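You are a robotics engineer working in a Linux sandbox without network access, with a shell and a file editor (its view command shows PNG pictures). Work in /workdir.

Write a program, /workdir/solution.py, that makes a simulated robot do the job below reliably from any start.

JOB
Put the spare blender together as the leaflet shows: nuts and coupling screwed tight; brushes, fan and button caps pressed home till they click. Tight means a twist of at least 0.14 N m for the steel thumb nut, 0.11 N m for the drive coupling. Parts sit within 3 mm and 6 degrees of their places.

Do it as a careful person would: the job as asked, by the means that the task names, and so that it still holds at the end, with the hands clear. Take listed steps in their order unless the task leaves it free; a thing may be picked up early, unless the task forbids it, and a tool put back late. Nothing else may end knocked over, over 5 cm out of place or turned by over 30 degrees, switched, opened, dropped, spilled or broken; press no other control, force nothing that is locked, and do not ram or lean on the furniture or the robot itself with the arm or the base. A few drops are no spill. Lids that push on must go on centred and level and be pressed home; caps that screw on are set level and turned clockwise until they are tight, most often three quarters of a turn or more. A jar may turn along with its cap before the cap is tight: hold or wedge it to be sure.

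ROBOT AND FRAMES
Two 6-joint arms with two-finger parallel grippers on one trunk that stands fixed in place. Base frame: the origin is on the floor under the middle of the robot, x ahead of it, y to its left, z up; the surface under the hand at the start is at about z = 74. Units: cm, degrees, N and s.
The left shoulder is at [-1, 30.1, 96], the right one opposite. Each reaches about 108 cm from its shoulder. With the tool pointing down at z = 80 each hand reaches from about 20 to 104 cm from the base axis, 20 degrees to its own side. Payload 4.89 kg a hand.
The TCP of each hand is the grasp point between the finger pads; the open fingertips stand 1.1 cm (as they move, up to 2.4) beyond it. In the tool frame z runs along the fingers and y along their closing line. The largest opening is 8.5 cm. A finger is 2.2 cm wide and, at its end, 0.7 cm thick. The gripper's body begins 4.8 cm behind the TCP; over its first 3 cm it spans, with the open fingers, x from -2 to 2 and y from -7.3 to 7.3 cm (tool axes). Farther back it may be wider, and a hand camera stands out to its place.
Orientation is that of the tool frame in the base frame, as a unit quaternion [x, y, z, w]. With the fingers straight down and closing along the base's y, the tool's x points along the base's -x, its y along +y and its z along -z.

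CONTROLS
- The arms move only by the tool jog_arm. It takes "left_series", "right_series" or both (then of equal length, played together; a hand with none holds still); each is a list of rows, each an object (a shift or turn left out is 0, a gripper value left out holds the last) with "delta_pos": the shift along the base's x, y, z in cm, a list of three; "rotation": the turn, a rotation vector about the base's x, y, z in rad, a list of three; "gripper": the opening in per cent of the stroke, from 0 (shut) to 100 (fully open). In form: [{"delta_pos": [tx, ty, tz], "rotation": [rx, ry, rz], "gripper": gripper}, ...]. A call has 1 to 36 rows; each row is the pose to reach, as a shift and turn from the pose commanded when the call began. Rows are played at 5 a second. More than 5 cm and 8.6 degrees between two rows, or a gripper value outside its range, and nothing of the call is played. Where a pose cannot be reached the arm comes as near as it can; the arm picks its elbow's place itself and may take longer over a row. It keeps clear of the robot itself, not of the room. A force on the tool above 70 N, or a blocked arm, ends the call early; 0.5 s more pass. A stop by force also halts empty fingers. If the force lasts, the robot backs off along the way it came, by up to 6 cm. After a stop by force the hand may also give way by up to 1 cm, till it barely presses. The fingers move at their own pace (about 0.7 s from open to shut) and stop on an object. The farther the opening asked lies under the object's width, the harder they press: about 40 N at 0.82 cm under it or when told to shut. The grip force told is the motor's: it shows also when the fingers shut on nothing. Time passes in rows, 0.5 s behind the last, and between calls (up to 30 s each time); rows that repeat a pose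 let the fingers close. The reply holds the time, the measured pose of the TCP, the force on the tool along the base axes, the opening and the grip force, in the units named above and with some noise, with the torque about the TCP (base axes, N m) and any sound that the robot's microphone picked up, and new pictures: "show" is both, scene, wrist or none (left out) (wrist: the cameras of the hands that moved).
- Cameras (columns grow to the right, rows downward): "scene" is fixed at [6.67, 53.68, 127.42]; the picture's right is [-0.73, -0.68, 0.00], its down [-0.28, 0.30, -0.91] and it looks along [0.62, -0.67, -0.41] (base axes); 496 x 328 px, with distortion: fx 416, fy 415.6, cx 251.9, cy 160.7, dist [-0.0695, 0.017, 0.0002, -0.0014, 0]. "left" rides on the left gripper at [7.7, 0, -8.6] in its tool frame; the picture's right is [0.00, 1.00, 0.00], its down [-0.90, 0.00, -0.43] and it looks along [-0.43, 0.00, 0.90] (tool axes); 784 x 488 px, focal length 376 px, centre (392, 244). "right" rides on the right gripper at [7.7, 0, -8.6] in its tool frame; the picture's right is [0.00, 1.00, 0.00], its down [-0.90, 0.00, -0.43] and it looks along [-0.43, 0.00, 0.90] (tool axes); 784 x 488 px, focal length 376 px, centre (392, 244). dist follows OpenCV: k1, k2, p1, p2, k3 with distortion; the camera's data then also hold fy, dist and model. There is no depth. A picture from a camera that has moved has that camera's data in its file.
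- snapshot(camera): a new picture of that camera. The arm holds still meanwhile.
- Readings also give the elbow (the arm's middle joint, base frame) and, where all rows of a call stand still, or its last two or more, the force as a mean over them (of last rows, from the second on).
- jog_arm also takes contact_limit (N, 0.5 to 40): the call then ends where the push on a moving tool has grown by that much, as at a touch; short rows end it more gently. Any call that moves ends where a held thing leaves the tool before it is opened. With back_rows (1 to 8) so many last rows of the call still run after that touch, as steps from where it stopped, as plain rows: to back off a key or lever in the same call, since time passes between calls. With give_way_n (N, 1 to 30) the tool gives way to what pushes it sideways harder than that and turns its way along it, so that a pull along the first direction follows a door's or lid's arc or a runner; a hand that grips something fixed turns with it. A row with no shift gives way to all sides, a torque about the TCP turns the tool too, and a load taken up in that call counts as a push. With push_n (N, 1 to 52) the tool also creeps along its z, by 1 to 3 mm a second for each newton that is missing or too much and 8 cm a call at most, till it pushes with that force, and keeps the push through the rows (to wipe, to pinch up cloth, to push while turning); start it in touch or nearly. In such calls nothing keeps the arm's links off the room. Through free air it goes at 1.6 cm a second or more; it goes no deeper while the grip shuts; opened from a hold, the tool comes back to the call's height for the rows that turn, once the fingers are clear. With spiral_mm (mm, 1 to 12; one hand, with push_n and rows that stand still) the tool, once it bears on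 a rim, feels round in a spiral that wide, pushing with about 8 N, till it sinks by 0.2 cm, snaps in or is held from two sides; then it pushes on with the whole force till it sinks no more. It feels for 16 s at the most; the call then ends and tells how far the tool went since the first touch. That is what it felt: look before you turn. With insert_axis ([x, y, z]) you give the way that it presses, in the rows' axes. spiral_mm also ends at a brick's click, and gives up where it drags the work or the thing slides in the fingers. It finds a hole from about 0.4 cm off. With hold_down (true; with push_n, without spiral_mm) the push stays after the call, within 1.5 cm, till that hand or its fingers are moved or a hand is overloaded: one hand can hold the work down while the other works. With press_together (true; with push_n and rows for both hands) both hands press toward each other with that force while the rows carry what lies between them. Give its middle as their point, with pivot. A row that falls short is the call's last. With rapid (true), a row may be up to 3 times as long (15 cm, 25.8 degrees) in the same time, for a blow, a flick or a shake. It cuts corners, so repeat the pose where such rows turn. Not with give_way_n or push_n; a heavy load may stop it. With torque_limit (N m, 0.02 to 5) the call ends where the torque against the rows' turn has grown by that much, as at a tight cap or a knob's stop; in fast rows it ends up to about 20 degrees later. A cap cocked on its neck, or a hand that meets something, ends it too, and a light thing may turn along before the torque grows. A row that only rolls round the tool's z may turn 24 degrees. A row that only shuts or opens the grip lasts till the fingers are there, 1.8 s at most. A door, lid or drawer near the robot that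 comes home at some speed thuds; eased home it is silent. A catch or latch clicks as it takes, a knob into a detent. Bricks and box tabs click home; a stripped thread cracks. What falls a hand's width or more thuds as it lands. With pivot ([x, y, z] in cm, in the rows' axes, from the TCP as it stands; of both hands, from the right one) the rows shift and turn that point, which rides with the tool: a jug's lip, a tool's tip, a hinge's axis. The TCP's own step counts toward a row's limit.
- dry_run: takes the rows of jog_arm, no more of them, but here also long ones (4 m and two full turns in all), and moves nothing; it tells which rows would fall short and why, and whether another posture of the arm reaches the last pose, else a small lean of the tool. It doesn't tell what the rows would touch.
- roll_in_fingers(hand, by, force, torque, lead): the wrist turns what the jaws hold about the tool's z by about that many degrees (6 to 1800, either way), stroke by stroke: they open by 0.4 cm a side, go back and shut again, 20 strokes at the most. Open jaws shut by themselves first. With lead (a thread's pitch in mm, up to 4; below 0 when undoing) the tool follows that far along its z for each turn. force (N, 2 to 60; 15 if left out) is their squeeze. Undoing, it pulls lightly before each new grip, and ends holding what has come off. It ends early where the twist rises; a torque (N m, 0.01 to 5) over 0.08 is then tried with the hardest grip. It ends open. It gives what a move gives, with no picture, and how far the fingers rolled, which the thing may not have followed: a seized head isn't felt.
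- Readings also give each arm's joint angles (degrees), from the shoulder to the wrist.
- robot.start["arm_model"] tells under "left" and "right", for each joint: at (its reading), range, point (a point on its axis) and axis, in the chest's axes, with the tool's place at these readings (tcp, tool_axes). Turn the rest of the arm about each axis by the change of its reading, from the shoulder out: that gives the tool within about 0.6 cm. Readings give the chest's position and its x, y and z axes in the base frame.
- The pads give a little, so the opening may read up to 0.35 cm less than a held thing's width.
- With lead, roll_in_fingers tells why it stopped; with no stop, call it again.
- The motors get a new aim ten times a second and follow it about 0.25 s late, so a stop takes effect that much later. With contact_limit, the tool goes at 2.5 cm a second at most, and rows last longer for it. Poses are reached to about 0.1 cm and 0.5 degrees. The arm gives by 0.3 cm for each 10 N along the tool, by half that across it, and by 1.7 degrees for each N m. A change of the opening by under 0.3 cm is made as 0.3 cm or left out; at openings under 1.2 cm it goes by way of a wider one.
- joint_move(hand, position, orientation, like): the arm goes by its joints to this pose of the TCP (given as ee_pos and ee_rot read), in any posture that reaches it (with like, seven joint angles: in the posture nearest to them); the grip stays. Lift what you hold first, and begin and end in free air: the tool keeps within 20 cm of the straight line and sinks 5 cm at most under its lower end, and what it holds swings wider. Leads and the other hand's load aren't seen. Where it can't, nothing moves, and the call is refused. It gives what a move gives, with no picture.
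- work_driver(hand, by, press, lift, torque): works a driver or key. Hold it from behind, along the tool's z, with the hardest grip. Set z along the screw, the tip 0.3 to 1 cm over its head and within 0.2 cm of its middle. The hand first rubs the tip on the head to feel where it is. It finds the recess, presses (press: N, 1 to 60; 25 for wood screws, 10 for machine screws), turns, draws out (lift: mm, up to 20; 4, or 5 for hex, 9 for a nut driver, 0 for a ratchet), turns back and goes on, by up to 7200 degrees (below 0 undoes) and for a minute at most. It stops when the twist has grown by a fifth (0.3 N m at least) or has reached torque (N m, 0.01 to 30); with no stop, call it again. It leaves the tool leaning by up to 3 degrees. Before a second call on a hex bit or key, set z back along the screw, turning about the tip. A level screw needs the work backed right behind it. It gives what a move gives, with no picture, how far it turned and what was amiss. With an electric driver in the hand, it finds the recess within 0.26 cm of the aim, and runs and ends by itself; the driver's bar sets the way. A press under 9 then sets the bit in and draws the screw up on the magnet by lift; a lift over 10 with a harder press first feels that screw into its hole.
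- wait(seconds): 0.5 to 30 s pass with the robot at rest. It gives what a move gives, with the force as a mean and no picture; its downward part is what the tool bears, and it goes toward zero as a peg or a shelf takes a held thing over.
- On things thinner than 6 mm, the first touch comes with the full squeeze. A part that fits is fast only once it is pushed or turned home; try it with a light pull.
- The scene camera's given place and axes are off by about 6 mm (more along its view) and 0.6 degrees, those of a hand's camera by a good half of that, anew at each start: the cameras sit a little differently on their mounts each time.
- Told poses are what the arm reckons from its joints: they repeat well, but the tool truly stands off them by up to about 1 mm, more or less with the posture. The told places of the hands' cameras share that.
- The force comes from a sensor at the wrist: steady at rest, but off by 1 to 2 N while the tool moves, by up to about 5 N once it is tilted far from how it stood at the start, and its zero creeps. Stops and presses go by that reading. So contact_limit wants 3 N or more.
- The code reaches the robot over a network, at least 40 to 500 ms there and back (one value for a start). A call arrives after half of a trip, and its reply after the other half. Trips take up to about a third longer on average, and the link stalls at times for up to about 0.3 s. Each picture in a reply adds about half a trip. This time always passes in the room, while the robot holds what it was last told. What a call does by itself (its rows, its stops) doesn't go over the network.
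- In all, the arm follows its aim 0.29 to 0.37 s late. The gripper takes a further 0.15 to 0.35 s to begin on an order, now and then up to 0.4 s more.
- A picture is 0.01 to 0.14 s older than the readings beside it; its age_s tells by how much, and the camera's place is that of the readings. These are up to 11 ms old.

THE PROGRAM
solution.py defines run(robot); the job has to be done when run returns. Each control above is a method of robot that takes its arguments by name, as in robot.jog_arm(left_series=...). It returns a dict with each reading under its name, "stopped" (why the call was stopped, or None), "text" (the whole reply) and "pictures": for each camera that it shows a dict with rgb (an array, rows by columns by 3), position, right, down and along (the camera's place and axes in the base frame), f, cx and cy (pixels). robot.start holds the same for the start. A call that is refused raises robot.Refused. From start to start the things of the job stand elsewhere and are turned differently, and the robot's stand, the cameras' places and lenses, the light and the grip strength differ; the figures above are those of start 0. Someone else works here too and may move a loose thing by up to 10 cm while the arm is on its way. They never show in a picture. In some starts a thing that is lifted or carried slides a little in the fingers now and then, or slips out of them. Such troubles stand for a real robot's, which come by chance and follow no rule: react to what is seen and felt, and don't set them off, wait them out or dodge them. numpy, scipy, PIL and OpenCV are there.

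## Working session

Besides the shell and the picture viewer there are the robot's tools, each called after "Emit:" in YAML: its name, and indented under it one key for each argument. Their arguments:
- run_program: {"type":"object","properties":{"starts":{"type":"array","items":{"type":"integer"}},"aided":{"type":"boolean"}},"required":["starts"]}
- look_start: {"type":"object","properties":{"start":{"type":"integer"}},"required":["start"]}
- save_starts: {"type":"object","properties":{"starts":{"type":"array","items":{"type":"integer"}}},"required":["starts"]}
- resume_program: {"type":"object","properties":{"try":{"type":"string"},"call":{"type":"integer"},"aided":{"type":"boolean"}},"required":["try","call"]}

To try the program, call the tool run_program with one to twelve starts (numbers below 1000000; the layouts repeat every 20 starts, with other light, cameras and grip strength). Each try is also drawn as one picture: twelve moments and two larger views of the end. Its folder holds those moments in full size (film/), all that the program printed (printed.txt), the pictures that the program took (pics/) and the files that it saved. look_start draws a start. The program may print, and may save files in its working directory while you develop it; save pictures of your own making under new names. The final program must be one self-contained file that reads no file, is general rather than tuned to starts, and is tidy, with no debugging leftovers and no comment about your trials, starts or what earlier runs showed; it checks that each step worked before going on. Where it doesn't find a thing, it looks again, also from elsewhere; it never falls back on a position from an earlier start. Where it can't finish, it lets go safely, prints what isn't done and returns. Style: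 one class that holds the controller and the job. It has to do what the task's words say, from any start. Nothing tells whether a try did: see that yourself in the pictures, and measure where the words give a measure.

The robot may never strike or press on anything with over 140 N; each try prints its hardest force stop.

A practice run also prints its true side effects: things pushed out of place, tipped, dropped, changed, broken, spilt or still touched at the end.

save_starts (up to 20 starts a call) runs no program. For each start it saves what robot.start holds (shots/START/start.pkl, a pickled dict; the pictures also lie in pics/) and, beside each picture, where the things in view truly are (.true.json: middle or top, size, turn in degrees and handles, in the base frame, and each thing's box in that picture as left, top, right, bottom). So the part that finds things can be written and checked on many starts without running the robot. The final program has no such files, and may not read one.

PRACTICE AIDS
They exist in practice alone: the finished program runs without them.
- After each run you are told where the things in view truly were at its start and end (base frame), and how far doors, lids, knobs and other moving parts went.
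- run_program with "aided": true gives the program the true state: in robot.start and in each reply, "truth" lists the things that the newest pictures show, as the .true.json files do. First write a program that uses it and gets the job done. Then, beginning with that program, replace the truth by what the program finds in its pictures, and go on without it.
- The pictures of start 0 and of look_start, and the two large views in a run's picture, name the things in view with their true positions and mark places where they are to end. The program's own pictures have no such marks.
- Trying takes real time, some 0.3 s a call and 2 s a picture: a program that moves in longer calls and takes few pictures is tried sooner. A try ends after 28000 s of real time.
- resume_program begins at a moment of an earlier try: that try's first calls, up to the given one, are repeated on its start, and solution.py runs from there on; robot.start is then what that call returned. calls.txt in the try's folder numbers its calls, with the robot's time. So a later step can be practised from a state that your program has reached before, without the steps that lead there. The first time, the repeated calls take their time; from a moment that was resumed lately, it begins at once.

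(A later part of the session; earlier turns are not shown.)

```bash
cd /workdir && ls -la . dev && wc -l dev/*.py
```

```text
.:
total 64
drwxr-xr-x  9 agent agent  4096 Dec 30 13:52 .
drwxr-xr-x 22 root  root   4096 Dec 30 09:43 ..
drwxr-xr-x  2 agent agent  4096 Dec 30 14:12 data
drwxr-xr-x  2 agent agent  4096 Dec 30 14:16 dev
drwxr-xr-x  2 agent agent  4096 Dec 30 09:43 pics
drwxr-xr-x 28 agent agent  4096 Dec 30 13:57 runs
drwxr-xr-x 22 agent agent  4096 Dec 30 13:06 shots
-rw-r--r--  1 agent agent 23654 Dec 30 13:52 solution.py
drwxr-xr-x  3 agent agent  4096 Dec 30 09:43 start0
drwxr-xr-x  2 agent agent  4096 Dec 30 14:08 view

dev:
total 192
drwxr-xr-x 2 agent agent  4096 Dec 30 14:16 .
drwxr-xr-x 9 agent agent  4096 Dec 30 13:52 ..
-rw-r--r-- 1 agent agent    30 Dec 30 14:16 ORDER
-rw-r--r-- 1 agent agent 19312 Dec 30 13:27 core.py
-rw-r--r-- 1 agent agent 19312 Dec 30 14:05 core_old.py
-rw-r--r-- 1 agent agent  2468 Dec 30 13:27 e1.py
-rw-r--r-- 1 agent agent   795 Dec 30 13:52 e2.py
-rw-r--r-- 1 agent agent  5710 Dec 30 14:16 find.py
-rw-r--r-- 1 agent agent  1101 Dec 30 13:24 g1.py
-rw-r--r-- 1 agent agent 15836 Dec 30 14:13 geo.py
-rw-r--r-- 1 agent agent  1684 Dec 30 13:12 kin.py
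-rw-r--r-- 1 agent agent  1785 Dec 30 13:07 lib0.py
-rw-r--r-- 1 agent agent  1423 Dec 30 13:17 m1.py
-rw-r--r-- 1 agent agent   573 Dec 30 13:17 m2.py
-rw-r--r-- 1 agent agent  1137 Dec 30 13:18 m3.py
-rw-r--r-- 1 agent agent  1563 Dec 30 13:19 m4.py
-rw-r--r-- 1 agent agent  2388 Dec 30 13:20 m5.py
-rw-r--r-- 1 agent agent   761 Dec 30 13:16 mont.py
-rw-r--r-- 1 agent agent   851 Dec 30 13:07 montage.py
-rw-r--r-- 1 agent agent  9437 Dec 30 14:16 move.py
-rw-r--r-- 1 agent agent  1682 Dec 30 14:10 off.py
-rw-r--r-- 1 agent agent  1324 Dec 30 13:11 ortho.py
-rw-r--r-- 1 agent agent  1117 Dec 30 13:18 par1.pkl
-rw-r--r-- 1 agent agent  1134 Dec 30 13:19 par2.pkl
-rw-r--r-- 1 agent agent  1194 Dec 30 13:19 par2l.pkl
-rw-r--r-- 1 agent agent  1354 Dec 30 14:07 pfit.py
-rw-r--r-- 1 agent agent   621 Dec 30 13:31 s2_a.pkl
-rw-r--r-- 1 agent agent 14419 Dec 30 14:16 see.py
-rw-r--r-- 1 agent agent  3547 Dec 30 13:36 tail0.py
-rw-r--r-- 1 agent agent  7916 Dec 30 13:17 vis.py
   376 dev/core.py
   376 dev/core_old.py
    35 dev/e1.py
    15 dev/e2.py
   104 dev/find.py
    18 dev/g1.py
   320 dev/geo.py
    29 dev/kin.py
    36 dev/lib0.py
    22 dev/m1.py
    10 dev/m2.py
    17 dev/m3.py
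    18 dev/m4.py
    25 dev/m5.py
    15 dev/mont.py
    13 dev/montage.py
   172 dev/move.py
    24 dev/off.py
    30 dev/ortho.py
    23 dev/pfit.py
   242 dev/see.py
    65 dev/tail0.py
   146 dev/vis.py
  2131 total
```

```bash
cd /workdir && cat dev/geo.py
```

```text
from functools import lru_cache
from itertools import product
from types import SimpleNamespace as Record

import cv2
import numpy as np
from numpy.linalg import inv as inverse, norm
from scipy.spatial.transform import Rotation

TABLE = 74.0
PAIR = (-1, 1)
HANDS = ('right', 'left')
TOP, FOOT, SIDES = 1, 2, 4
ALL = TOP | FOOT | SIDES

# Log brightness, red over green and green over blue, all against the table's wood; then their tolerances.
PAINTS = {
    'wood': (0.0, 0.0, 0.0, 0.7, 0.07, 0.09), 'orange': (-0.25, 0.44, 0.36, 0.5, 0.16, 0.22),
    'white': (0.45, -0.17, -0.26, 0.3, 0.08, 0.12), 'cream': (0.3, -0.14, -0.19, 0.45, 0.07, 0.1),
    'steel': (-0.05, -0.18, -0.32, 0.4, 0.08, 0.12), 'grey': (-0.6, -0.21, -0.36, 0.4, 0.08, 0.12),
    'black': (-1.1, -0.17, -0.32, 0.45, 0.1, 0.15), 'brass': (-0.4, 0.05, 0.65, 0.55, 0.12, 0.3),
    'lacquer': (-0.9, -0.8, 0.08, 0.6, 0.35, 0.25), 'navy': (-0.6, -0.4, -0.95, 0.6, 0.25, 0.35),
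    'green': (-0.35, -0.72, 0.3, 0.5, 0.25, 0.22), 'blue': (-0.4, -0.8, -0.8, 0.5, 0.3, 0.25),
    'yellow': (-0.05, -0.02, 0.85, 0.5, 0.12, 0.3), 'red': (-0.45, 0.85, -0.38, 0.5, 0.3, 0.22),
    'nylon': (-0.15, -0.18, -0.28, 0.55, 0.06, 0.08),
}


def frame(position=(0, 0, 0), turn=(0, 0, 0)):
    pose = np.eye(4)
    pose[:3, :3] = Rotation.from_rotvec(np.radians(turn)).as_matrix()
    pose[:3, 3] = position
    return pose


def spin(angle):
    return frame(turn=(0, 0, angle))


def pointing(position, yaw=0.0, lean=0.0):
    return frame(position, (0, 0, yaw)) @ frame(turn=(0, 180 + lean, 0))


def shifted(pose, shift):
    pose = pose.copy()
    pose[:3, 3] += shift
    return pose


def raised(pose, height):
    return shifted(pose, (0, 0, height))


def turned(pose, turn):
    return frame(pose[:3, 3], turn) @ shifted(pose, -pose[:3, 3])


def carry(pose, points):
    return np.asarray(points) @ pose[:3, :3].T + pose[:3, 3]


def turn_of(matrix):
    return np.degrees(Rotation.from_matrix(matrix[:3, :3]).as_rotvec())


def slab(x, y, half_x, half_y, corner, low, high, paint=None, edges=ALL, hole=False):
    return x, y, half_x, half_y, corner, low, high, edges, hole, list(PAINTS).index(paint) if paint else -1


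def disc(x, y, radius, low, high, paint=None, edges=ALL):
    return slab(x, y, radius, radius, radius, low, high, paint, edges)


def bore(x, y, radius, low, high, edges=TOP):
    return slab(x, y, radius, radius, radius, low, high, None, edges, True)


def distances(solids, points):
    points = points[..., None, :]
    gap_x = np.abs(points[..., 0] - solids[:, 0]) - solids[:, 2] + solids[:, 4]
    gap_y = np.abs(points[..., 1] - solids[:, 1]) - solids[:, 3] + solids[:, 4]
    flat = np.hypot(gap_x.clip(0), gap_y.clip(0)) + np.maximum(gap_x, gap_y).clip(None, 0) - solids[:, 4]
    tall = np.maximum(solids[:, 5] - points[..., 2], points[..., 2] - solids[:, 6]) - 0.1 * solids[:, 8]
    return np.hypot(flat.clip(0), tall.clip(0)) + np.maximum(flat, tall).clip(None, 0)


def distance(solids, points):
    each, holes = distances(solids, points), solids[:, 8] > 0
    nearest = each[..., ~holes].min(-1)
    return np.maximum(nearest, -each[..., holes].min(-1)) if holes.any() else nearest


def bounds(solids):
    middle = np.array([0, 0, (solids[:, 5].min() + solids[:, 6].max()) / 2])
    across = (norm(np.abs(solids[:, :2]) + solids[:, 2:4] - solids[:, 4:5], axis=1) + solids[:, 4]).max()
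    return middle, across, np.hypot(across, np.ptp(solids[:, 5:7]) / 2)


def cast(solids, pose, origins, ends, margin=0.0):
    """The way that each ray goes till it enters the solids; infinite where it misses them."""
    origins, ends = np.broadcast_arrays(carry(inverse(pose), origins), carry(inverse(pose), ends))
    lengths = norm(ends - origins, axis=1)
    ways = (ends - origins) / lengths[:, None]
    middle, _, size = bounds(solids)
    along = ((middle - origins) * ways).sum(1)
    live = np.flatnonzero((((middle - origins) ** 2).sum(1) - along ** 2 < size ** 2) & (along > -size))
    gone, limit = np.maximum(along - size, 0.07), np.minimum(along + size, lengths - margin)
    hits = np.full(len(origins), np.inf)
    while len(live):
        gap = distance(solids, origins[live] + ways[live] * gone[live, None])
        hits[live[gap < -0.02]] = gone[live[gap < -0.02]]
        gone[live] += np.maximum(gap, 0.05 + 0.02 * np.minimum(gone[live], 3))
        live = live[(gap >= -0.02) & (gone[live] < limit[live])]
    return hits


def rim(half_x, half_y, corner, step):
    pieces = []
    for quarter in range(4):
        a, b = (half_y, half_x) if quarter % 2 else (half_x, half_y)
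        count = int(round(2 * (b - corner) / step))
        along = ((np.arange(count) + 0.5) / max(count, 1) * 2 - 1) * (b - corner)
        line = np.array([a + 1j * along, np.full(count, 1j)])
        count = max(int(round(np.pi / 2 * corner / step)), 3 * (corner == a))
        arc = np.exp(0.5j * np.pi * (np.arange(count) + 0.5) / max(count, 1))
        bend = np.array([complex(a - corner, b - corner) + corner * arc, 1j * arc])
        pieces.append(np.hstack([line, bend]) * 1j ** quarter)
    return np.hstack(pieces)


def outline(solids, eye, step):
    """Points on the edges that may show from the eye, and the edges' directions."""
    rows = [np.zeros((0, 6))]
    for x, y, half_x, half_y, corner, low, high, edges, _, _ in solids[solids[:, 7] > 0]:
        at, way = rim(half_x, half_y, corner, step)
        for flag, z in ((TOP, high), (FOOT, low)):
            if int(edges) & flag:
                rows.append(np.c_[x + at.real, y + at.imag, np.full(len(at), z), way.real, way.imag, 0 * at.real])
        toward = complex(eye[0] - x, eye[1] - y)
        if int(edges) & SIDES and corner == half_x == half_y and abs(toward) > corner:
            sides = [corner * np.exp(1j * (np.angle(toward) + j * np.arccos(corner / abs(toward)))) for j in PAIR]
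        elif int(edges) & SIDES and corner == 0:
            sides = [complex(i * half_x, j * half_y) for i, j in product(PAIR, PAIR)]
        else:
            sides = []
        for side in sides:
            heights = np.arange(low + step / 2, high, step)
            rows.append(np.outer(heights, (0, 0, 1, 0, 0, 0)) + (x + side.real, y + side.imag, 0, 0, 0, 1))
    rows = np.vstack(rows)
    return rows[:, :3], rows[:, 3:]


def patches(solids, pose, eye, count=16):
    """Points of the painted surfaces that face the eye, and the numbers of their paints."""
    middle, _, size = bounds(solids)
    middle = carry(pose, middle)
    across = np.linalg.svd((middle - eye)[None])[2][1:]
    line = np.linspace(-size, size, count)
    ends = 2 * (middle + np.array(list(product(line, line))) @ across) - eye
    hits = cast(solids, pose, eye[None], ends)
    ways = (ends - eye)[np.isfinite(hits)]
    points = eye + ways * (hits[np.isfinite(hits)] / norm(ways, axis=1))[:, None]
    filled = solids[solids[:, 8] == 0]
    paints = filled[distances(filled, carry(inverse(pose), points)).argmin(1), 9].astype(int)
    return points[paints >= 0], paints[paints >= 0]


STUDS = [(2.2 + 2.7 * i, 2.7 * j) for i in PAIR for j in PAIR]
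RODS = [(-2.6, 5.5 * j) for j in PAIR]
BUTTONS = {'green': (-5.87, 4.8), 'blue': (-5.87, 1.6), 'yellow': (-5.87, -1.6), 'red': (-5.87, -4.8)}
SHAPES = {name: np.array(solids, float) for name, solids in {
    'plate': [slab(0, 0, 8.3, 7, 1.45, 0, 1.53, 'grey', TOP), disc(-5.7, -4.5, 1.07, 1.53, 2.75, 'black'),
              bore(-5.7, -4.5, 0.85, 1.63, 2.75, 0), slab(-5.5, 1.6, 0.67, 3.47, 0.1, 1.53, 2.96, 'black')]
             + [disc(x, y, 0.25, 1.53, 4.15, None, 0) for x, y in STUDS]
             + [disc(x, y, 0.26, 1.53, 11.1, None, SIDES) for x, y in RODS]
             + [disc(x, y, 0.3, 11.1, 12.88, None, SIDES) for x, y in RODS]
             + [disc(x, y, 0.19, 12.8, 13.0, None, TOP) for x, y in RODS],
    'block': [slab(0, 0, 1.4, 4.18, 0.3, 0, 1.93, 'grey', TOP)] + [bore(0, 2.4 * j, 0.33, 0.2, 1.93) for j in PAIR],
    'holder': [slab(0, 0, 2.0, 3.98, 0.4, 0, 1.5, 'grey', TOP)],
    'mount': [disc(0, 0, 0.79, 0, 1.38, 'orange'), bore(0, 0, 0.32, 0, 1.38, TOP | FOOT)],
    'motor': [slab(0, 0, 3.48, 4.19, 0.55, 0, 0.4, 'grey', TOP), disc(0, 0, 2.2, 0.4, 5.1, 'steel', TOP),
              disc(0, 0, 2.56, 1.4, 4.1), disc(0, 0, 1.89, 5.1, 5.5, 'steel', TOP),
              disc(0, 0, 0.39, 5.5, 10.25, None, TOP | SIDES)]
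             + [bore(2.7 * i, 2.7 * j, 0.36, 0, 0.4) for i in PAIR for j in PAIR]
             + [disc(0, 3.35 * j, 0.75, 0.4, 3.78, 'black') for j in PAIR]
             + [bore(0, 3.35 * j, 0.33, 2, 3.78) for j in PAIR],
    'brush': [disc(0, 0, 0.31, 0.1, 1.5, 'black', FOOT | SIDES), disc(0, 0, 0.68, 1.5, 2.88, 'brass')],
    'fan': [disc(0, 0, 2.7, 0, 0.15, 'nylon', TOP), disc(0, 0, 2.4, 0.15, 1.2, 'nylon', 0),
            disc(0, 0, 0.8, 0, 1.35, 'nylon', TOP), bore(0, 0, 0.41, 0, 1.35)],
    'capacitor': [disc(0, 0, 0.79, 0, 3.0, 'navy', FOOT | SIDES), disc(0, 0, 0.77, 3.0, 3.17, 'steel', TOP)],
    'board': [slab(0, 0, 0.1, 3, 0, 0, 5.5, 'lacquer'), slab(-0.6, 1.58, 0.5, 0.8, 0, 2.0, 3.2, 'black'),
              slab(-0.2, -1.22, 0.1, 0.87, 0, 2.2, 2.9, 'black', 0)],
    'housing': [slab(0, 0, 8.3, 7, 1.45, 0, 9.2, 'cream'), slab(0, 0, 7.92, 6.62, 1.07, 0, 9.2, None, TOP | FOOT, True)],
    'deck': [slab(0, 0, 8.3, 7, 1.45, 0, 0.55, 'grey', TOP), disc(2.2, 0, 4.4, 0.55, 2.15, 'grey', TOP),
             bore(2.2, 0, 4.0, 0.65, 2.15), bore(2.2, 0, 0.55, 0, 0.55)]
            + [bore(x, y, 0.34, 0, 0.55) for x, y in RODS]
            + [disc(x, y, 0.87, 0.45, 0.6, None, TOP) for x, y in BUTTONS.values()]
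            + [disc(x, y, 0.28, 0.55, 1.3, None, 0) for x, y in BUTTONS.values()],
    'nut': [disc(0, 0, 0.7, 0, 0.6, None, 0), disc(0, 0, 1.04, 0.6, 1.98, 'steel', TOP | SIDES), bore(0, 0, 0.3, 0, 1.98)],
    'seal': [disc(0, 0, 1.3, 0, 0.88, 'white'), bore(0, 0, 0.42, 0, 0.88, TOP | FOOT)],
    'coupling': [disc(0, 0, 1.49, 0, 1.37, 'black')],
    **{colour: [disc(0, 0, 1.02, 0, 1.18, colour)] for colour in BUTTONS},
}.items()}


def reach_of_tips(width):
    return 2.43 - 0.0235 * (width - 1) ** 2


def finger_solids(width):
    tip, solids = reach_of_tips(width), []
    for j in PAIR:
        solids += [slab(0, j * (width / 2 + 0.37), 1.12, 0.37, 0, tip - 3.9, tip + 0.03),
                   slab(0, j * (width / 2 + 1.0), 0.85, 0.35, 0, tip - 3.9, tip - 0.6),
                   slab(0, j * (width / 2 + 1.7), 1.6, 1.65, 0, tip - 6.0, tip - 3.8),
                   slab(0, j * (width / 4 + 4.0), 1.9, 3.9 - width / 4, 0, -8.0, tip - 5.3)]
    return np.array(solids, float)


def hand_solids(width):
    return np.vstack([finger_solids(width), slab(0, 0, 2, 4.5, 0, -8, -4.8), slab(0, 0, 3.1, 4.3, 1, -10, -7.8),
                      disc(0, 0, 4, -20, -10), slab(-4.3, 0, 1.3, 1.8, 0, -12, -8.2), slab(6.6, 0, 3.5, 1.6, 0, -12, -8.1)])


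@lru_cache(None)
def skin(kind):
    points = []
    for x, y, half_x, half_y, corner, low, high, *_ in SHAPES[kind]:
        at = rim(half_x, half_y, corner, 0.3 + 0.025 * half_x)[0] + complex(x, y)
        points += [np.c_[at.real, at.imag, np.full(len(at), z)] for z in np.linspace(high, low, int(high - low) + 2)]
    return np.vstack(points)


def corners(solids):
    signs = np.array(list(product(PAIR, PAIR, PAIR)))
    middles, halves = np.c_[solids[:, :2], solids[:, 5:7].mean(1)], np.c_[solids[:, 2:4], np.ptp(solids[:, 5:7], axis=1) / 2]
    return middles[:, None] + halves[:, None] * signs


def posture(hand, pose):
    """The arm's posture for a pose of its tool, with balls that cover its links; None if out of reach."""
    mirror = np.array([1, 1 if hand == 'right' else -1, 1.0])
    base, up = np.array([6, -42, 96.0]), np.array([0, 0, 1.0])
    tool_x, tool_z = pose[:3, 0] * mirror, pose[:3, 2] * mirror
    wrist = pose[:3, 3] * mirror - base - 24.2 * tool_z
    if norm(wrist[:2]) < 25:
        return None
    swing = np.arctan2(wrist[1], wrist[0]) - np.arcsin(13.4 / norm(wrist[:2]))
    out, side = np.array([np.cos(swing), np.sin(swing), 0]), np.array([-np.sin(swing), np.cos(swing), 0])
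    pitch = np.arctan2(-tool_z @ out, -tool_z[2])
    link = out * np.cos(pitch) - up * np.sin(pitch)
    end = wrist - 10 * link - 12.7 * side
    bend = ((end @ out) ** 2 + end[2] ** 2 - 42.5 ** 2 - 39.2 ** 2) / (2 * 42.5 * 39.2)
    if abs(bend) >= 1:
        return None
    bend = np.arccos(bend)
    lift = np.arctan2(end @ out, end[2]) - np.arctan2(39.2 * np.sin(bend), 42.5 + 39.2 * np.cos(bend))
    roll = np.arctan2(-tool_x @ np.cross(tool_z, link), -tool_x @ link)
    elbow = 42.5 * (out * np.sin(lift) + up * np.cos(lift)) + 0.7 * side
    balls = [(elbow + side, 6.0), ((elbow + 2 * end) / 3, 4.2), (end - 1.8 * side, 4.3), (end + 6 * side, 4.3),
             (wrist - 11.8 * link, 4.3), (wrist - 5 * link, 4.3), (wrist - 1.8 * tool_z, 4.3), (wrist + 5 * tool_z, 4.0)]
    return Record(bend=np.degrees(bend), roll=np.degrees(roll), skew=np.degrees(np.arcsin(tool_z @ side)),
                  balls=np.array([[*((centre + base) * mirror), radius] for centre, radius in balls]))


def sample(image, pixels):
    flat = pixels.reshape(-1, 2).astype(np.float32)
    flat = np.vstack([flat, np.zeros((-len(flat) % 1024 or 1024, 2), np.float32)]).reshape(-1, 1024, 2)
    values = cv2.remap(image, flat, None, cv2.INTER_LINEAR)
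    return values.reshape(-1, *image.shape[2:])[:pixels.size // 2].reshape(*pixels.shape[:-1], *image.shape[2:])


def edge_field(mixed):
    """Per pixel the doubled angle of the gradient, as a vector that nears length 1 on a clear edge."""
    dx, dy = (cv2.Sobel(mixed, cv2.CV_32F, *order) / 8 for order in ((1, 0), (0, 1)))
    xx, xy, yy = (cv2.transform(a * b, np.ones((1, 3), np.float32)) for a, b in ((dx, dx), (dx, dy), (dy, dy)))
    return np.dstack([xx - yy, 2 * xy]) / (xx + yy + (0.03 * (mixed[..., 0] + 25)) ** 2)[..., None]


def likeness(shades, paints):
    table = np.array(list(PAINTS.values()), np.float32)[paints]
    return np.exp(-0.5 * (((shades - table[..., :3]) / table[..., 3:]) ** 2).sum(-1))


def stance(kind, tilt):
    """The pose of a thing that rests at the origin, tipped over by 0, 90 or 180 degrees."""
    if kind == 'board':
        return frame((0, 0, 0.2), (0, -3.5, 0))
    middle, across, _ = bounds(SHAPES[kind])
    return frame((0, 0, across if tilt == 90 else middle[2]), (0, tilt, 0)) @ frame(-middle)


def pinch(point, yaw, lean, width):
    """The tool pose that brings the lowest corners of pads, this far apart, down to the point."""
    aside = np.clip(lean / 45, -1, 1) * 1.1
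    pose = pointing(point, yaw, lean) @ frame((aside, 0, -reach_of_tips(width)))
    return raised(pose, (1.1 - abs(aside)) * np.sin(np.radians(abs(lean))))


def between(start, goal, step, detour=0):
    """Tool poses on the way from one to the other, with lean and yaw changing evenly."""
    def split(pose):
        axis = np.cross((0, 0, -1), pose[:3, 2])
        lean = axis / (norm(axis) + 1e-9) * np.degrees(np.arctan2(norm(axis), -pose[2, 2]))
        level = frame(turn=-lean) @ pose
        return np.r_[pose[:3, 3], lean, np.degrees(np.arctan2(-level[1, 0], -level[0, 0]))]
    a, b = split(start), split(goal)
    b[6] = a[6] + (b[6] - a[6] + 180) % 360 - 180 + 360 * detour
    count = int(max(norm(b[:3] - a[:3]) / step, (norm(b[3:6] - a[3:6]) + abs(b[6] - a[6])) / 8)) + 1
    return [frame(c[:3], c[3:6]) @ pointing((0, 0, 0), c[6]) for c in np.linspace(a, b, count + 1)[1:]]


def route(hand, start, goal, step=4.0):
    """The way between two tool poses on which the wrist stays within half a turn of its middle."""
    for detour in (0, 1, -1):
        path = between(start, goal, step, detour)
        rolls = [arm.roll for arm in (posture(hand, pose) for pose in [start] + path) if arm]
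        if np.abs(np.diff(rolls)).max(initial=0) < 90:
            return path
    return between(start, goal, step)
```

```bash
cd /workdir && cat dev/see.py dev/find.py
```

```text
def part(count=1, period=0, width=0.0, low=0.0, holds=((0, 0, None),), squeeze=1.0, tips=False):
    """Number, the turn after which it looks the same (0: any), and where and how hard the fingers take it."""
    return Record(count=count, period=period, width=width, low=low, holds=holds, squeeze=squeeze, tips=tips)


KINDS = {
    'deck': part(1, 360, 0.55, 0.8, [(2.2 + 4.15 * np.cos(np.radians(a)), 4.15 * np.sin(np.radians(a)), a + 90)
                                     for a in range(105, 256, 15)]),
    'plate': part(1, 360),
    'housing': part(1, 180, 0.38, 6.7, [(8.11 * j, y, 90) for j in PAIR for y in (-3, 0, 3)]
                    + [(x, 6.81 * j, 0) for j in PAIR for x in (-4, -2, 0, 2, 4)]),
    'motor': part(1, 180, 5.1, 3.9, [(0, 0, yaw) for yaw in range(30, 151, 15)]),
    'block': part(1, 180),
    'board': part(1, 360, 0.2, 3.6, [(0, 0, 90)]),
    'holder': part(1, 180),
    'fan': part(width=5.4, low=0.15),
    'coupling': part(width=2.98, low=0.25, tips=True),
    'seal': part(width=2.6, low=0.15, squeeze=0.4, tips=True),
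    **{colour: part(width=2.04, low=0.25, tips=True) for colour in BUTTONS},
    'mount': part(4, width=1.58, low=0.4, squeeze=0.5, tips=True),
    'nut': part(2, width=2.08, low=0.6, tips=True),
    'capacitor': part(width=1.58, low=1.7, squeeze=0.6, tips=True),
    'brush': part(2, width=1.36, low=1.7, tips=True),
}
CELL = 0.25
LEVELS = np.array([0.2, 0.7, 1.3, 2.0, 3.2, 5.3, 9.2])


@lru_cache(None)
def template(kind, tilt):
    """Edge points with their directions, and surface points with their paints, as seen from above."""
    solids, pose = SHAPES[kind], stance(kind, tilt)
    eye, size = np.array([0.01, 0.0, 500.0]), bounds(solids)[1]
    points, ways = outline(solids, carry(inverse(pose), eye), 0.2 + 0.07 * size)
    points, ways = carry(pose, points), ways @ pose[:3, :3].T
    keep = (np.abs(ways[:, 2]) < 0.7) & np.isinf(cast(solids, pose, points, eye[None]))
    spots, paints = patches(solids, pose, eye, 40)
    some = np.random.default_rng(0).permutation(len(spots))[:40]
    return points[keep], np.arctan2(ways[keep, 1], ways[keep, 0]), spots[some], paints[some]


class Job:
    def __init__(self, robot):
        self.robot = robot
        self.state = dict(robot.start)
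        self.mount_error = {hand: np.eye(4) for hand in HANDS}
        self.wood = {}
        self.things = []
        self.plate = None
        self.load = None
        self.wall = self.front = self.leaflet = self.middle = self.border = None

    # ---- pictures ----

    def view_of(self, picture, hand, tool, width):
        told = frame(picture['position'])
        told[:3, :3] = Rotation.from_matrix(np.c_[picture['right'], picture['down'], picture['along']]).as_matrix()
        rgb = cv2.GaussianBlur(picture['rgb'].astype(np.float32), (0, 0), 0.7)
        view = Record(hand=hand, told=told, focal=picture['f'], centre=np.array([picture['cx'], picture['cy']]) - 0.5,
                      rgb=rgb,
                      mixed=rgb @ np.array([[0.4, 0.9, 0.3], [0.45, -0.9, 0.5], [0.15, 0, -0.8]], np.float32),
                      shade=np.log(rgb + 8) @ np.array([[1 / 3, 1, 0], [1 / 3, -1, 1], [1 / 3, 0, -1]], np.float32),
                      fingers=(finger_solids(width), tool), clear=np.ones(rgb.shape[:2], np.float32))
        view.edges = edge_field(view.mixed)
        for pixels in self.project(view, carry(tool, corners(view.fingers[0]))):
            cv2.fillConvexPoly(view.clear, cv2.convexHull(pixels.clip(-5000, 5000).astype(np.int32)), 0)
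        view.clear = cv2.erode(view.clear, np.ones((9, 9), np.uint8), borderValue=0)
        return view

    def camera(self, view):
        return view.told @ self.mount_error[view.hand]

    def project(self, view, points):
        local = carry(inverse(self.camera(view)), points)
        return local[..., :2] / np.maximum(local[..., 2:], 1e-3) * view.focal + view.centre

    def unhidden(self, view, points, bodies):
        seen = sample(view.clear, self.project(view, points)) > 0.5
        for solids, pose in bodies:
            seen[seen] = np.isinf(cast(solids, pose, points[seen], self.camera(view)[None, :3, 3], 2))
        return seen

    def contour(self, view, bodies, screens=(), spacing=4.0):
        eye = self.camera(view)[:3, 3]
        points, ways = [], []
        for solids, pose in bodies:
            at, way = outline(solids, carry(inverse(pose), eye), spacing * norm(eye - pose[:3, 3]) / view.focal)
            points.append(carry(pose, at))
            ways.append(way @ pose[:3, :3].T)
        points, ways = np.vstack(points), np.vstack(ways)
        keep = norm(np.cross(points - eye, ways), axis=1) > 0.3 * norm(points - eye, axis=1)
        keep[keep] = self.unhidden(view, points[keep], [*bodies, *screens])
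        return points[keep], ways[keep]

    def normals(self, view, points, ways):
        pixels = self.project(view, points)
        along = self.project(view, points + 0.01 * ways) - pixels
        return pixels, along[..., ::-1] * (-1, 1) / (norm(along, axis=-1, keepdims=True) + 1e-12)

    def edge_match(self, view, points, ways, field):
        pixels, normal = self.normals(view, points, ways)
        field = sample(field, pixels)
        return field[..., 0] * (normal[..., 0] ** 2 - normal[..., 1] ** 2) + field[..., 1] * 2 * normal.prod(-1)

    def paint_match(self, views, solids, pose, screens=()):
        found = []
        for view in views:
            points, paints = patches(solids, pose, self.camera(view)[:3, 3])
            seen = self.unhidden(view, points, screens)
            shades = sample(view.shade, self.project(view, points[seen])) - self.wood[view.hand]
            found.append(likeness(shades, paints[seen]))
        found = np.hstack(found)
        return found.sum() / (len(found) + 1)

    @staticmethod
    def nearest_edges(view, pixels, normal, span):
        steps = np.arange(-span - 1.5, span + 1.6, 0.5)
        line = pixels[:, None] + normal[:, None] * steps[:, None]
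        across = normal[:, None, ::-1] * (-1, 1)
        profile = sum(sample(view.mixed, line + k * across) for k in (-1, 0, 1)) / 3
        slope = norm(profile[:, 2:] - profile[:, :-2], axis=2)
        strength = slope[:, 1:-1] / (profile[:, 2:-2, 0] + 25)
        peaks = (slope[:, 1:-1] >= slope[:, :-2]) & (slope[:, 1:-1] > slope[:, 2:])
        merit = np.sqrt(strength) * peaks * np.exp(-(steps[2:-2] / span) ** 2)
        index, best = np.arange(len(pixels)), merit.argmax(1)
        before, here, after = (slope[index, best + k] for k in range(3))
        offset = steps[2 + best] + 0.25 * np.clip((before - after) / np.minimum(before - 2 * here + after, -1e-6), -1, 1)
        return offset, np.clip((strength[index, best] - 0.015) / 0.08, 0, 1) * peaks[index, best]

    def fit(self, views, bodies, pose, doubt, screens=(), spans=(5, 3, 2, 1.5), axes=np.eye(3), calibrate=False):
        """Lays the edges of bodies, given relative to the pose, on those of the views.

        The doubt tells how far the pose may be off along and about the axes."""
        stiffness = 1 / np.r_[doubt, [0.4] * 6 if calibrate else []] ** 2
        total = np.zeros(len(stiffness))
        for number, span in enumerate(spans):
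            if number in (0, 2):
                placed = [(solids, pose @ offset) for solids, offset in bodies]
                contours = [self.contour(view, placed, screens) for view in views]
                contours = [(carry(inverse(pose), points), ways @ pose[:3, :3]) for points, ways in contours]
            rows, offsets, weights = [], [], []
            for view, (points, ways) in zip(views, contours):
                points, camera = carry(pose, points), self.camera(view)
                pixels, normal = self.normals(view, points, ways @ pose[:3, :3].T)
                offset, weight = self.nearest_edges(view, pixels, normal, span)
                local = carry(inverse(camera), points)
                pull = np.c_[normal, -(normal * local[:, :2]).sum(1) / local[:, 2]] * view.focal / local[:, 2:]
                world = pull @ camera[:3, :3].T
                row = [world @ axes, np.radians(np.cross(points - pose[:3, 3], world)) @ axes]
                rows.append(np.hstack(row + [-pull, -np.radians(np.cross(local, pull))] * calibrate))
                offsets.append(offset)
                weights.append(weight / max(1.0, np.sqrt(len(weight) / 20)))
            rows, offsets, weights = np.vstack(rows), np.hstack(offsets), np.hstack(weights)
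            step = np.zeros(len(total))
            for scale in np.geomspace(span, max(0.5, span / 5), 6):
                robust = 2 * weights / (1 + ((rows @ step - offsets) / scale) ** 2)
                information = rows.T * robust @ rows + np.diag(stiffness)
                step = np.linalg.solve(information, rows.T @ (robust * offsets) - stiffness * total)
            total += step
            pose = shifted(turned(pose, axes @ step[3:6]), axes @ step[:3])
            if calibrate:
                self.mount_error[views[0].hand] = self.mount_error[views[0].hand] @ frame(step[6:9], step[9:])
        matches = np.hstack([self.edge_match(view, carry(pose, points), ways @ pose[:3, :3].T, view.edges)
                             for view, (points, ways) in zip(views, contours)])
        return Record(pose=pose, match=matches.sum() / (len(matches) + 3), count=len(matches), change=total,
                      spread=np.sqrt(np.diag(inverse(information))))

    def sweep(self, view, bodies, pose, radius, yaws=(0,), screens=()):
        """The pose on a level grid around the given one whose edges match best."""
        step = max(2.0 * norm(self.camera(view)[:3, 3] - pose[:3, 3]) / view.focal, radius / 12)
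        line = np.arange(-int(radius / step), int(radius / step) + 1) * step
        shifts = np.array(list(product(line, line, [0])))
        field = cv2.GaussianBlur(view.edges, (0, 0), 1.5)
        best = -9, pose
        for yaw in yaws:
            trial = turned(pose, (0, 0, yaw))
            points, ways = self.contour(view, [(solids, trial @ offset) for solids, offset in bodies], screens, 6)
            scores = self.edge_match(view, points + shifts[:, None], ways, field).sum(1) / (len(points) + 3)
            if scores.max() > best[0]:
                best = scores.max(), shifted(trial, shifts[scores.argmax()])
        return best[1]

    def chart(self, views, low, high):
        """Top views of the area between two corners, one for each level: mean edges and shades."""
        shape = tuple(np.ceil((np.array(high) - low) / CELL).astype(int))
        fine = (2 * shape[1], 2 * shape[0])
        chart = Record(low=np.array(low, float), shape=shape, edges=[], shades=[], maps={}, bare=np.zeros(shape))
        for level in LEVELS:
            total = np.zeros((*shape, 6), np.float32)
            plane = np.array([[0, CELL / 2, low[0] - CELL / 4], [CELL / 2, 0, low[1] - CELL / 4], [0, 0, TABLE + level], [0, 0, 1]])
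            for view in views:
                lens = np.array([[view.focal, 0, view.centre[0]], [0, view.focal, view.centre[1]], [0, 0, 1]])
                warp = lens @ inverse(self.camera(view))[:3] @ plane
                mixed, shade, clear = (cv2.warpPerspective(image, warp, fine, flags=cv2.INTER_LINEAR | cv2.WARP_INVERSE_MAP)
                                       for image in (view.mixed, view.shade, view.clear))
                edges, shade, clear = (cv2.resize(image, shape[::-1], interpolation=cv2.INTER_AREA)
                                       for image in (edge_field(mixed), shade, clear))
                shade -= self.wood[view.hand]
                x, y = (np.arange(count) * CELL + start - at for count, start, at in zip(shape, low, self.camera(view)[:2, 3]))
                weight = (clear > 0.99) / (1 + (x[:, None] ** 2 + y ** 2) / 20 ** 2) ** 2
                total += np.dstack([edges, shade, np.ones(shape, np.float32)]) * weight[..., None].astype(np.float32)
                if level == LEVELS[0]:
                    chart.bare = np.maximum(chart.bare, likeness(shade, 0) * (clear > 0.99))
            total /= total[..., 5:] + 1e-3
            chart.edges.append(cv2.GaussianBlur(total[..., :2], (0, 0), 0.6))
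            chart.shades.append(total[..., 2:5])
        return chart

    @staticmethod
    def evidence(chart, level, feature):
        """A chart's map of edges in one of eight directions, or of a paint (features from 8 on), with a border."""
        if (level, feature) not in chart.maps:
            angle = 2 * np.pi * feature / 8
            found = (likeness(chart.shades[level], feature - 8) if feature >= 8
                     else chart.edges[level] @ np.array([np.cos(angle), -np.sin(angle)], np.float32))
            chart.maps[level, feature] = np.pad(found, 48)
        return chart.maps[level, feature]

    def spot(self, chart, kind, tilt, count, allowed=True):
        """The likeliest poses of a thing on a chart, each with its score."""
        points, angles, spots, paints = template(kind, tilt)
        period = 360 if tilt == 90 else KINDS[kind].period
        yaws = np.arange(0, period, min(15, 45 / bounds(SHAPES[kind])[1] + 0.4)) if period else [0]
        places = np.vstack([points, spots])
        levels = np.abs(places[:, 2:] - LEVELS).argmin(1)
        rows, columns = chart.shape
        scores = np.zeros((len(yaws), 2, rows, columns), np.float32)
        for score, yaw in zip(scores, yaws):
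            cells = np.round(carry(spin(yaw), places)[:, :2] / CELL).astype(int) + 48
            features = np.r_[np.round((angles + np.radians(yaw)) * 8 / np.pi).astype(int) % 8, paints + 8]
            for (row, column), level, feature in zip(cells, levels, features):
                score[int(feature >= 8)] += self.evidence(chart, level, feature)[row:row + rows, column:column + columns]
        scores = np.sqrt(scores[:, 0].clip(0) * scores[:, 1] / (len(points) * len(spots)))
        best, found = (scores.max(0) * allowed).astype(np.float32), []
        for _ in range(count):
            row, column = np.unravel_index(best.argmax(), best.shape)
            at = frame((*(chart.low + CELL * np.array([row, column])), TABLE), (0, 0, yaws[scores[:, row, column].argmax()]))
            found.append((best[row, column], at @ stance(kind, tilt)))
            cv2.circle(best, (int(column), int(row)), int(1.2 * bounds(SHAPES[kind])[1] / CELL) + 3, 0, -1)
        return found

    # ---- finding things ----

    def bodies(self, without=None):
        return [(SHAPES[thing.kind], thing.pose) for thing in self.things if thing is not without and not thing.lost]

    def add(self, kind, pose):
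        self.things.append(Record(kind=kind, pose=pose, lost=False, seat=None))
        return self.things[-1]

    def examine(self, views, kind, pose, radius, screens=()):
        """Fits a thing that rests near the pose to the views, of which the first counts most."""
        solids = SHAPES[kind]
        lying = abs(pose[2, 2]) < 0.5
        turn = min(8, 40 / bounds(solids)[1]) if lying or KINDS[kind].period else 0.01
        tilt = 3 if kind == 'board' else 0.1
        middle = frame(carry(pose, bounds(solids)[0]))
        body = [(solids, inverse(middle) @ pose)]
        middle = self.sweep(views[0], body, middle, radius, (0, -turn / 2, turn / 2) if turn > 1 else (0,), screens)
        found = self.fit(views, body, middle, (0.5, 0.5, 0.03, tilt, tilt, turn), screens)
        found.pose = found.pose @ body[0][1]
        found.paint = self.paint_match(views, solids, found.pose, screens)
        return found

    def best_views(self, views, kind, pose, screens, count=2):
        shown = [len(self.contour(view, [(SHAPES[kind], pose)], screens)[0]) * (1.0 if view.hand == 'right' else 0.7)
                 for view in views]
        order = np.argsort(shown)[::-1]
        return [views[i] for i in order if views[i].hand == views[order[0]].hand][:count]

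    def room_on(self, chart, without=None):
        """How far each cell of the chart lies from the known things."""
        taken = np.zeros(chart.shape, np.uint8)
        for thing in self.things:
            if thing is not without and not thing.lost and thing.kind != 'holder':
                cells = (carry(thing.pose, skin(thing.kind))[:, :2] - chart.low) / CELL
                cv2.fillConvexPoly(taken, cv2.convexHull(np.round(cells[:, ::-1]).astype(np.int32)), 1)
        return cv2.distanceTransform(1 - taken, cv2.DIST_L2, 3) * CELL

    def seek(self, views, chart, kind, tilts, count, allowed):
        """Things of a kind that the views show at allowed cells of the chart beside known things, the surest first."""
        allowed = allowed & (self.room_on(chart) > 0.6 * SHAPES[kind][:, 2:4].max(0).min())
        found, screens = [], self.bodies()
        for tilt in tilts:
            for score, pose in self.spot(chart, kind, tilt, count + 2, allowed):
                if score > 0.12:
                    seen = self.examine(self.best_views(views, kind, pose, screens), kind, pose, 0.7, screens)
                    seen.score = np.sqrt(score * np.sqrt(max(seen.match, 0) * seen.paint))
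                    seen.raw = score
                    found.append(seen)
        return sorted(found, key=lambda seen: -seen.score)

    def gauge_wood(self, views):
        for hand in {view.hand for view in views}:
            shades = np.vstack([view.shade[::4, ::4][view.clear[::4, ::4] > 0] for view in views if view.hand == hand])
            self.wood[hand] = np.median(shades[(shades[:, 1] > 0.08) & (shades[:, 2] > 0.2)], axis=0)

    @staticmethod
    def table_on(chart):
        """The chart's bare wood, and the table that it outlines."""
        bare = cv2.morphologyEx((chart.bare > 0.3).astype(np.uint8), cv2.MORPH_OPEN, np.ones((5, 5), np.uint8))
        largest = max(cv2.findContours(bare, cv2.RETR_EXTERNAL, cv2.CHAIN_APPROX_SIMPLE)[0], key=cv2.contourArea)
        table = cv2.fillConvexPoly(np.zeros_like(bare), cv2.convexHull(largest), 1) > 0
        return (bare > 0) & table, table

    def find_bounds(self, chart, bare):
        """Where the table ends in front, at the wall on the right, and at the foot of the leaflet behind the plate."""
        row, column = np.round((self.plate.pose[:2, 3] - chart.low) / CELL).astype(int)
        reach = int(14 / CELL)
        across = bare[row - reach:row + reach].mean(0) > 0.15
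        along = bare[:, column - reach:column + reach].mean(1) > 0.15
        self.wall = chart.low[1] + CELL * across.argmax() - 0.5
        self.front = chart.low[0] + CELL * along.argmax()
        self.leaflet = chart.low[0] + CELL * (row + reach + np.r_[along[row + reach:], False].argmin())
        self.middle = self.plate.pose[1, 3]
        self.border = 2 * self.middle - self.wall + 1.5

    def before_leaflet(self, chart):
        x, y = chart.low[:, None, None] + CELL * np.indices(chart.shape)
        return (x < self.leaflet) | (np.abs(y - self.middle) > 22)

    def find_plate(self, views, chart):
        bare, table = self.table_on(chart)
        self.things = []
        for kind in ('deck', 'plate'):
            self.plate = self.add(kind, self.seek(views, chart, kind, [0], 1, table)[0].pose)
        self.find_bounds(chart, bare)

    def find_parts(self, views, chart):
        allowed = self.table_on(chart)[1] & self.before_leaflet(chart)
        allowed &= chart.low[1] + CELL * np.arange(chart.shape[1]) < self.border
        for kind in KINDS:
            missing = KINDS[kind].count - sum(thing.kind == kind for thing in self.things)
            if missing and kind != 'holder':
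                found = self.seek(views, chart, kind, [90 if kind == 'brush' else 0], missing, allowed)
                self.note(kind, found)
                for seen in found[:missing]:
                    self.add(kind, seen.pose)
                    if kind == 'board':
                        below = frame((*seen.pose[:2, 3], TABLE), (0, 0, turn_of(seen.pose)[2]))
                        self.add('holder', self.examine(self.best_views(views, 'holder', below, ()), 'holder', below, 0.7).pose)

    def note(self, kind, found):
        pass
```

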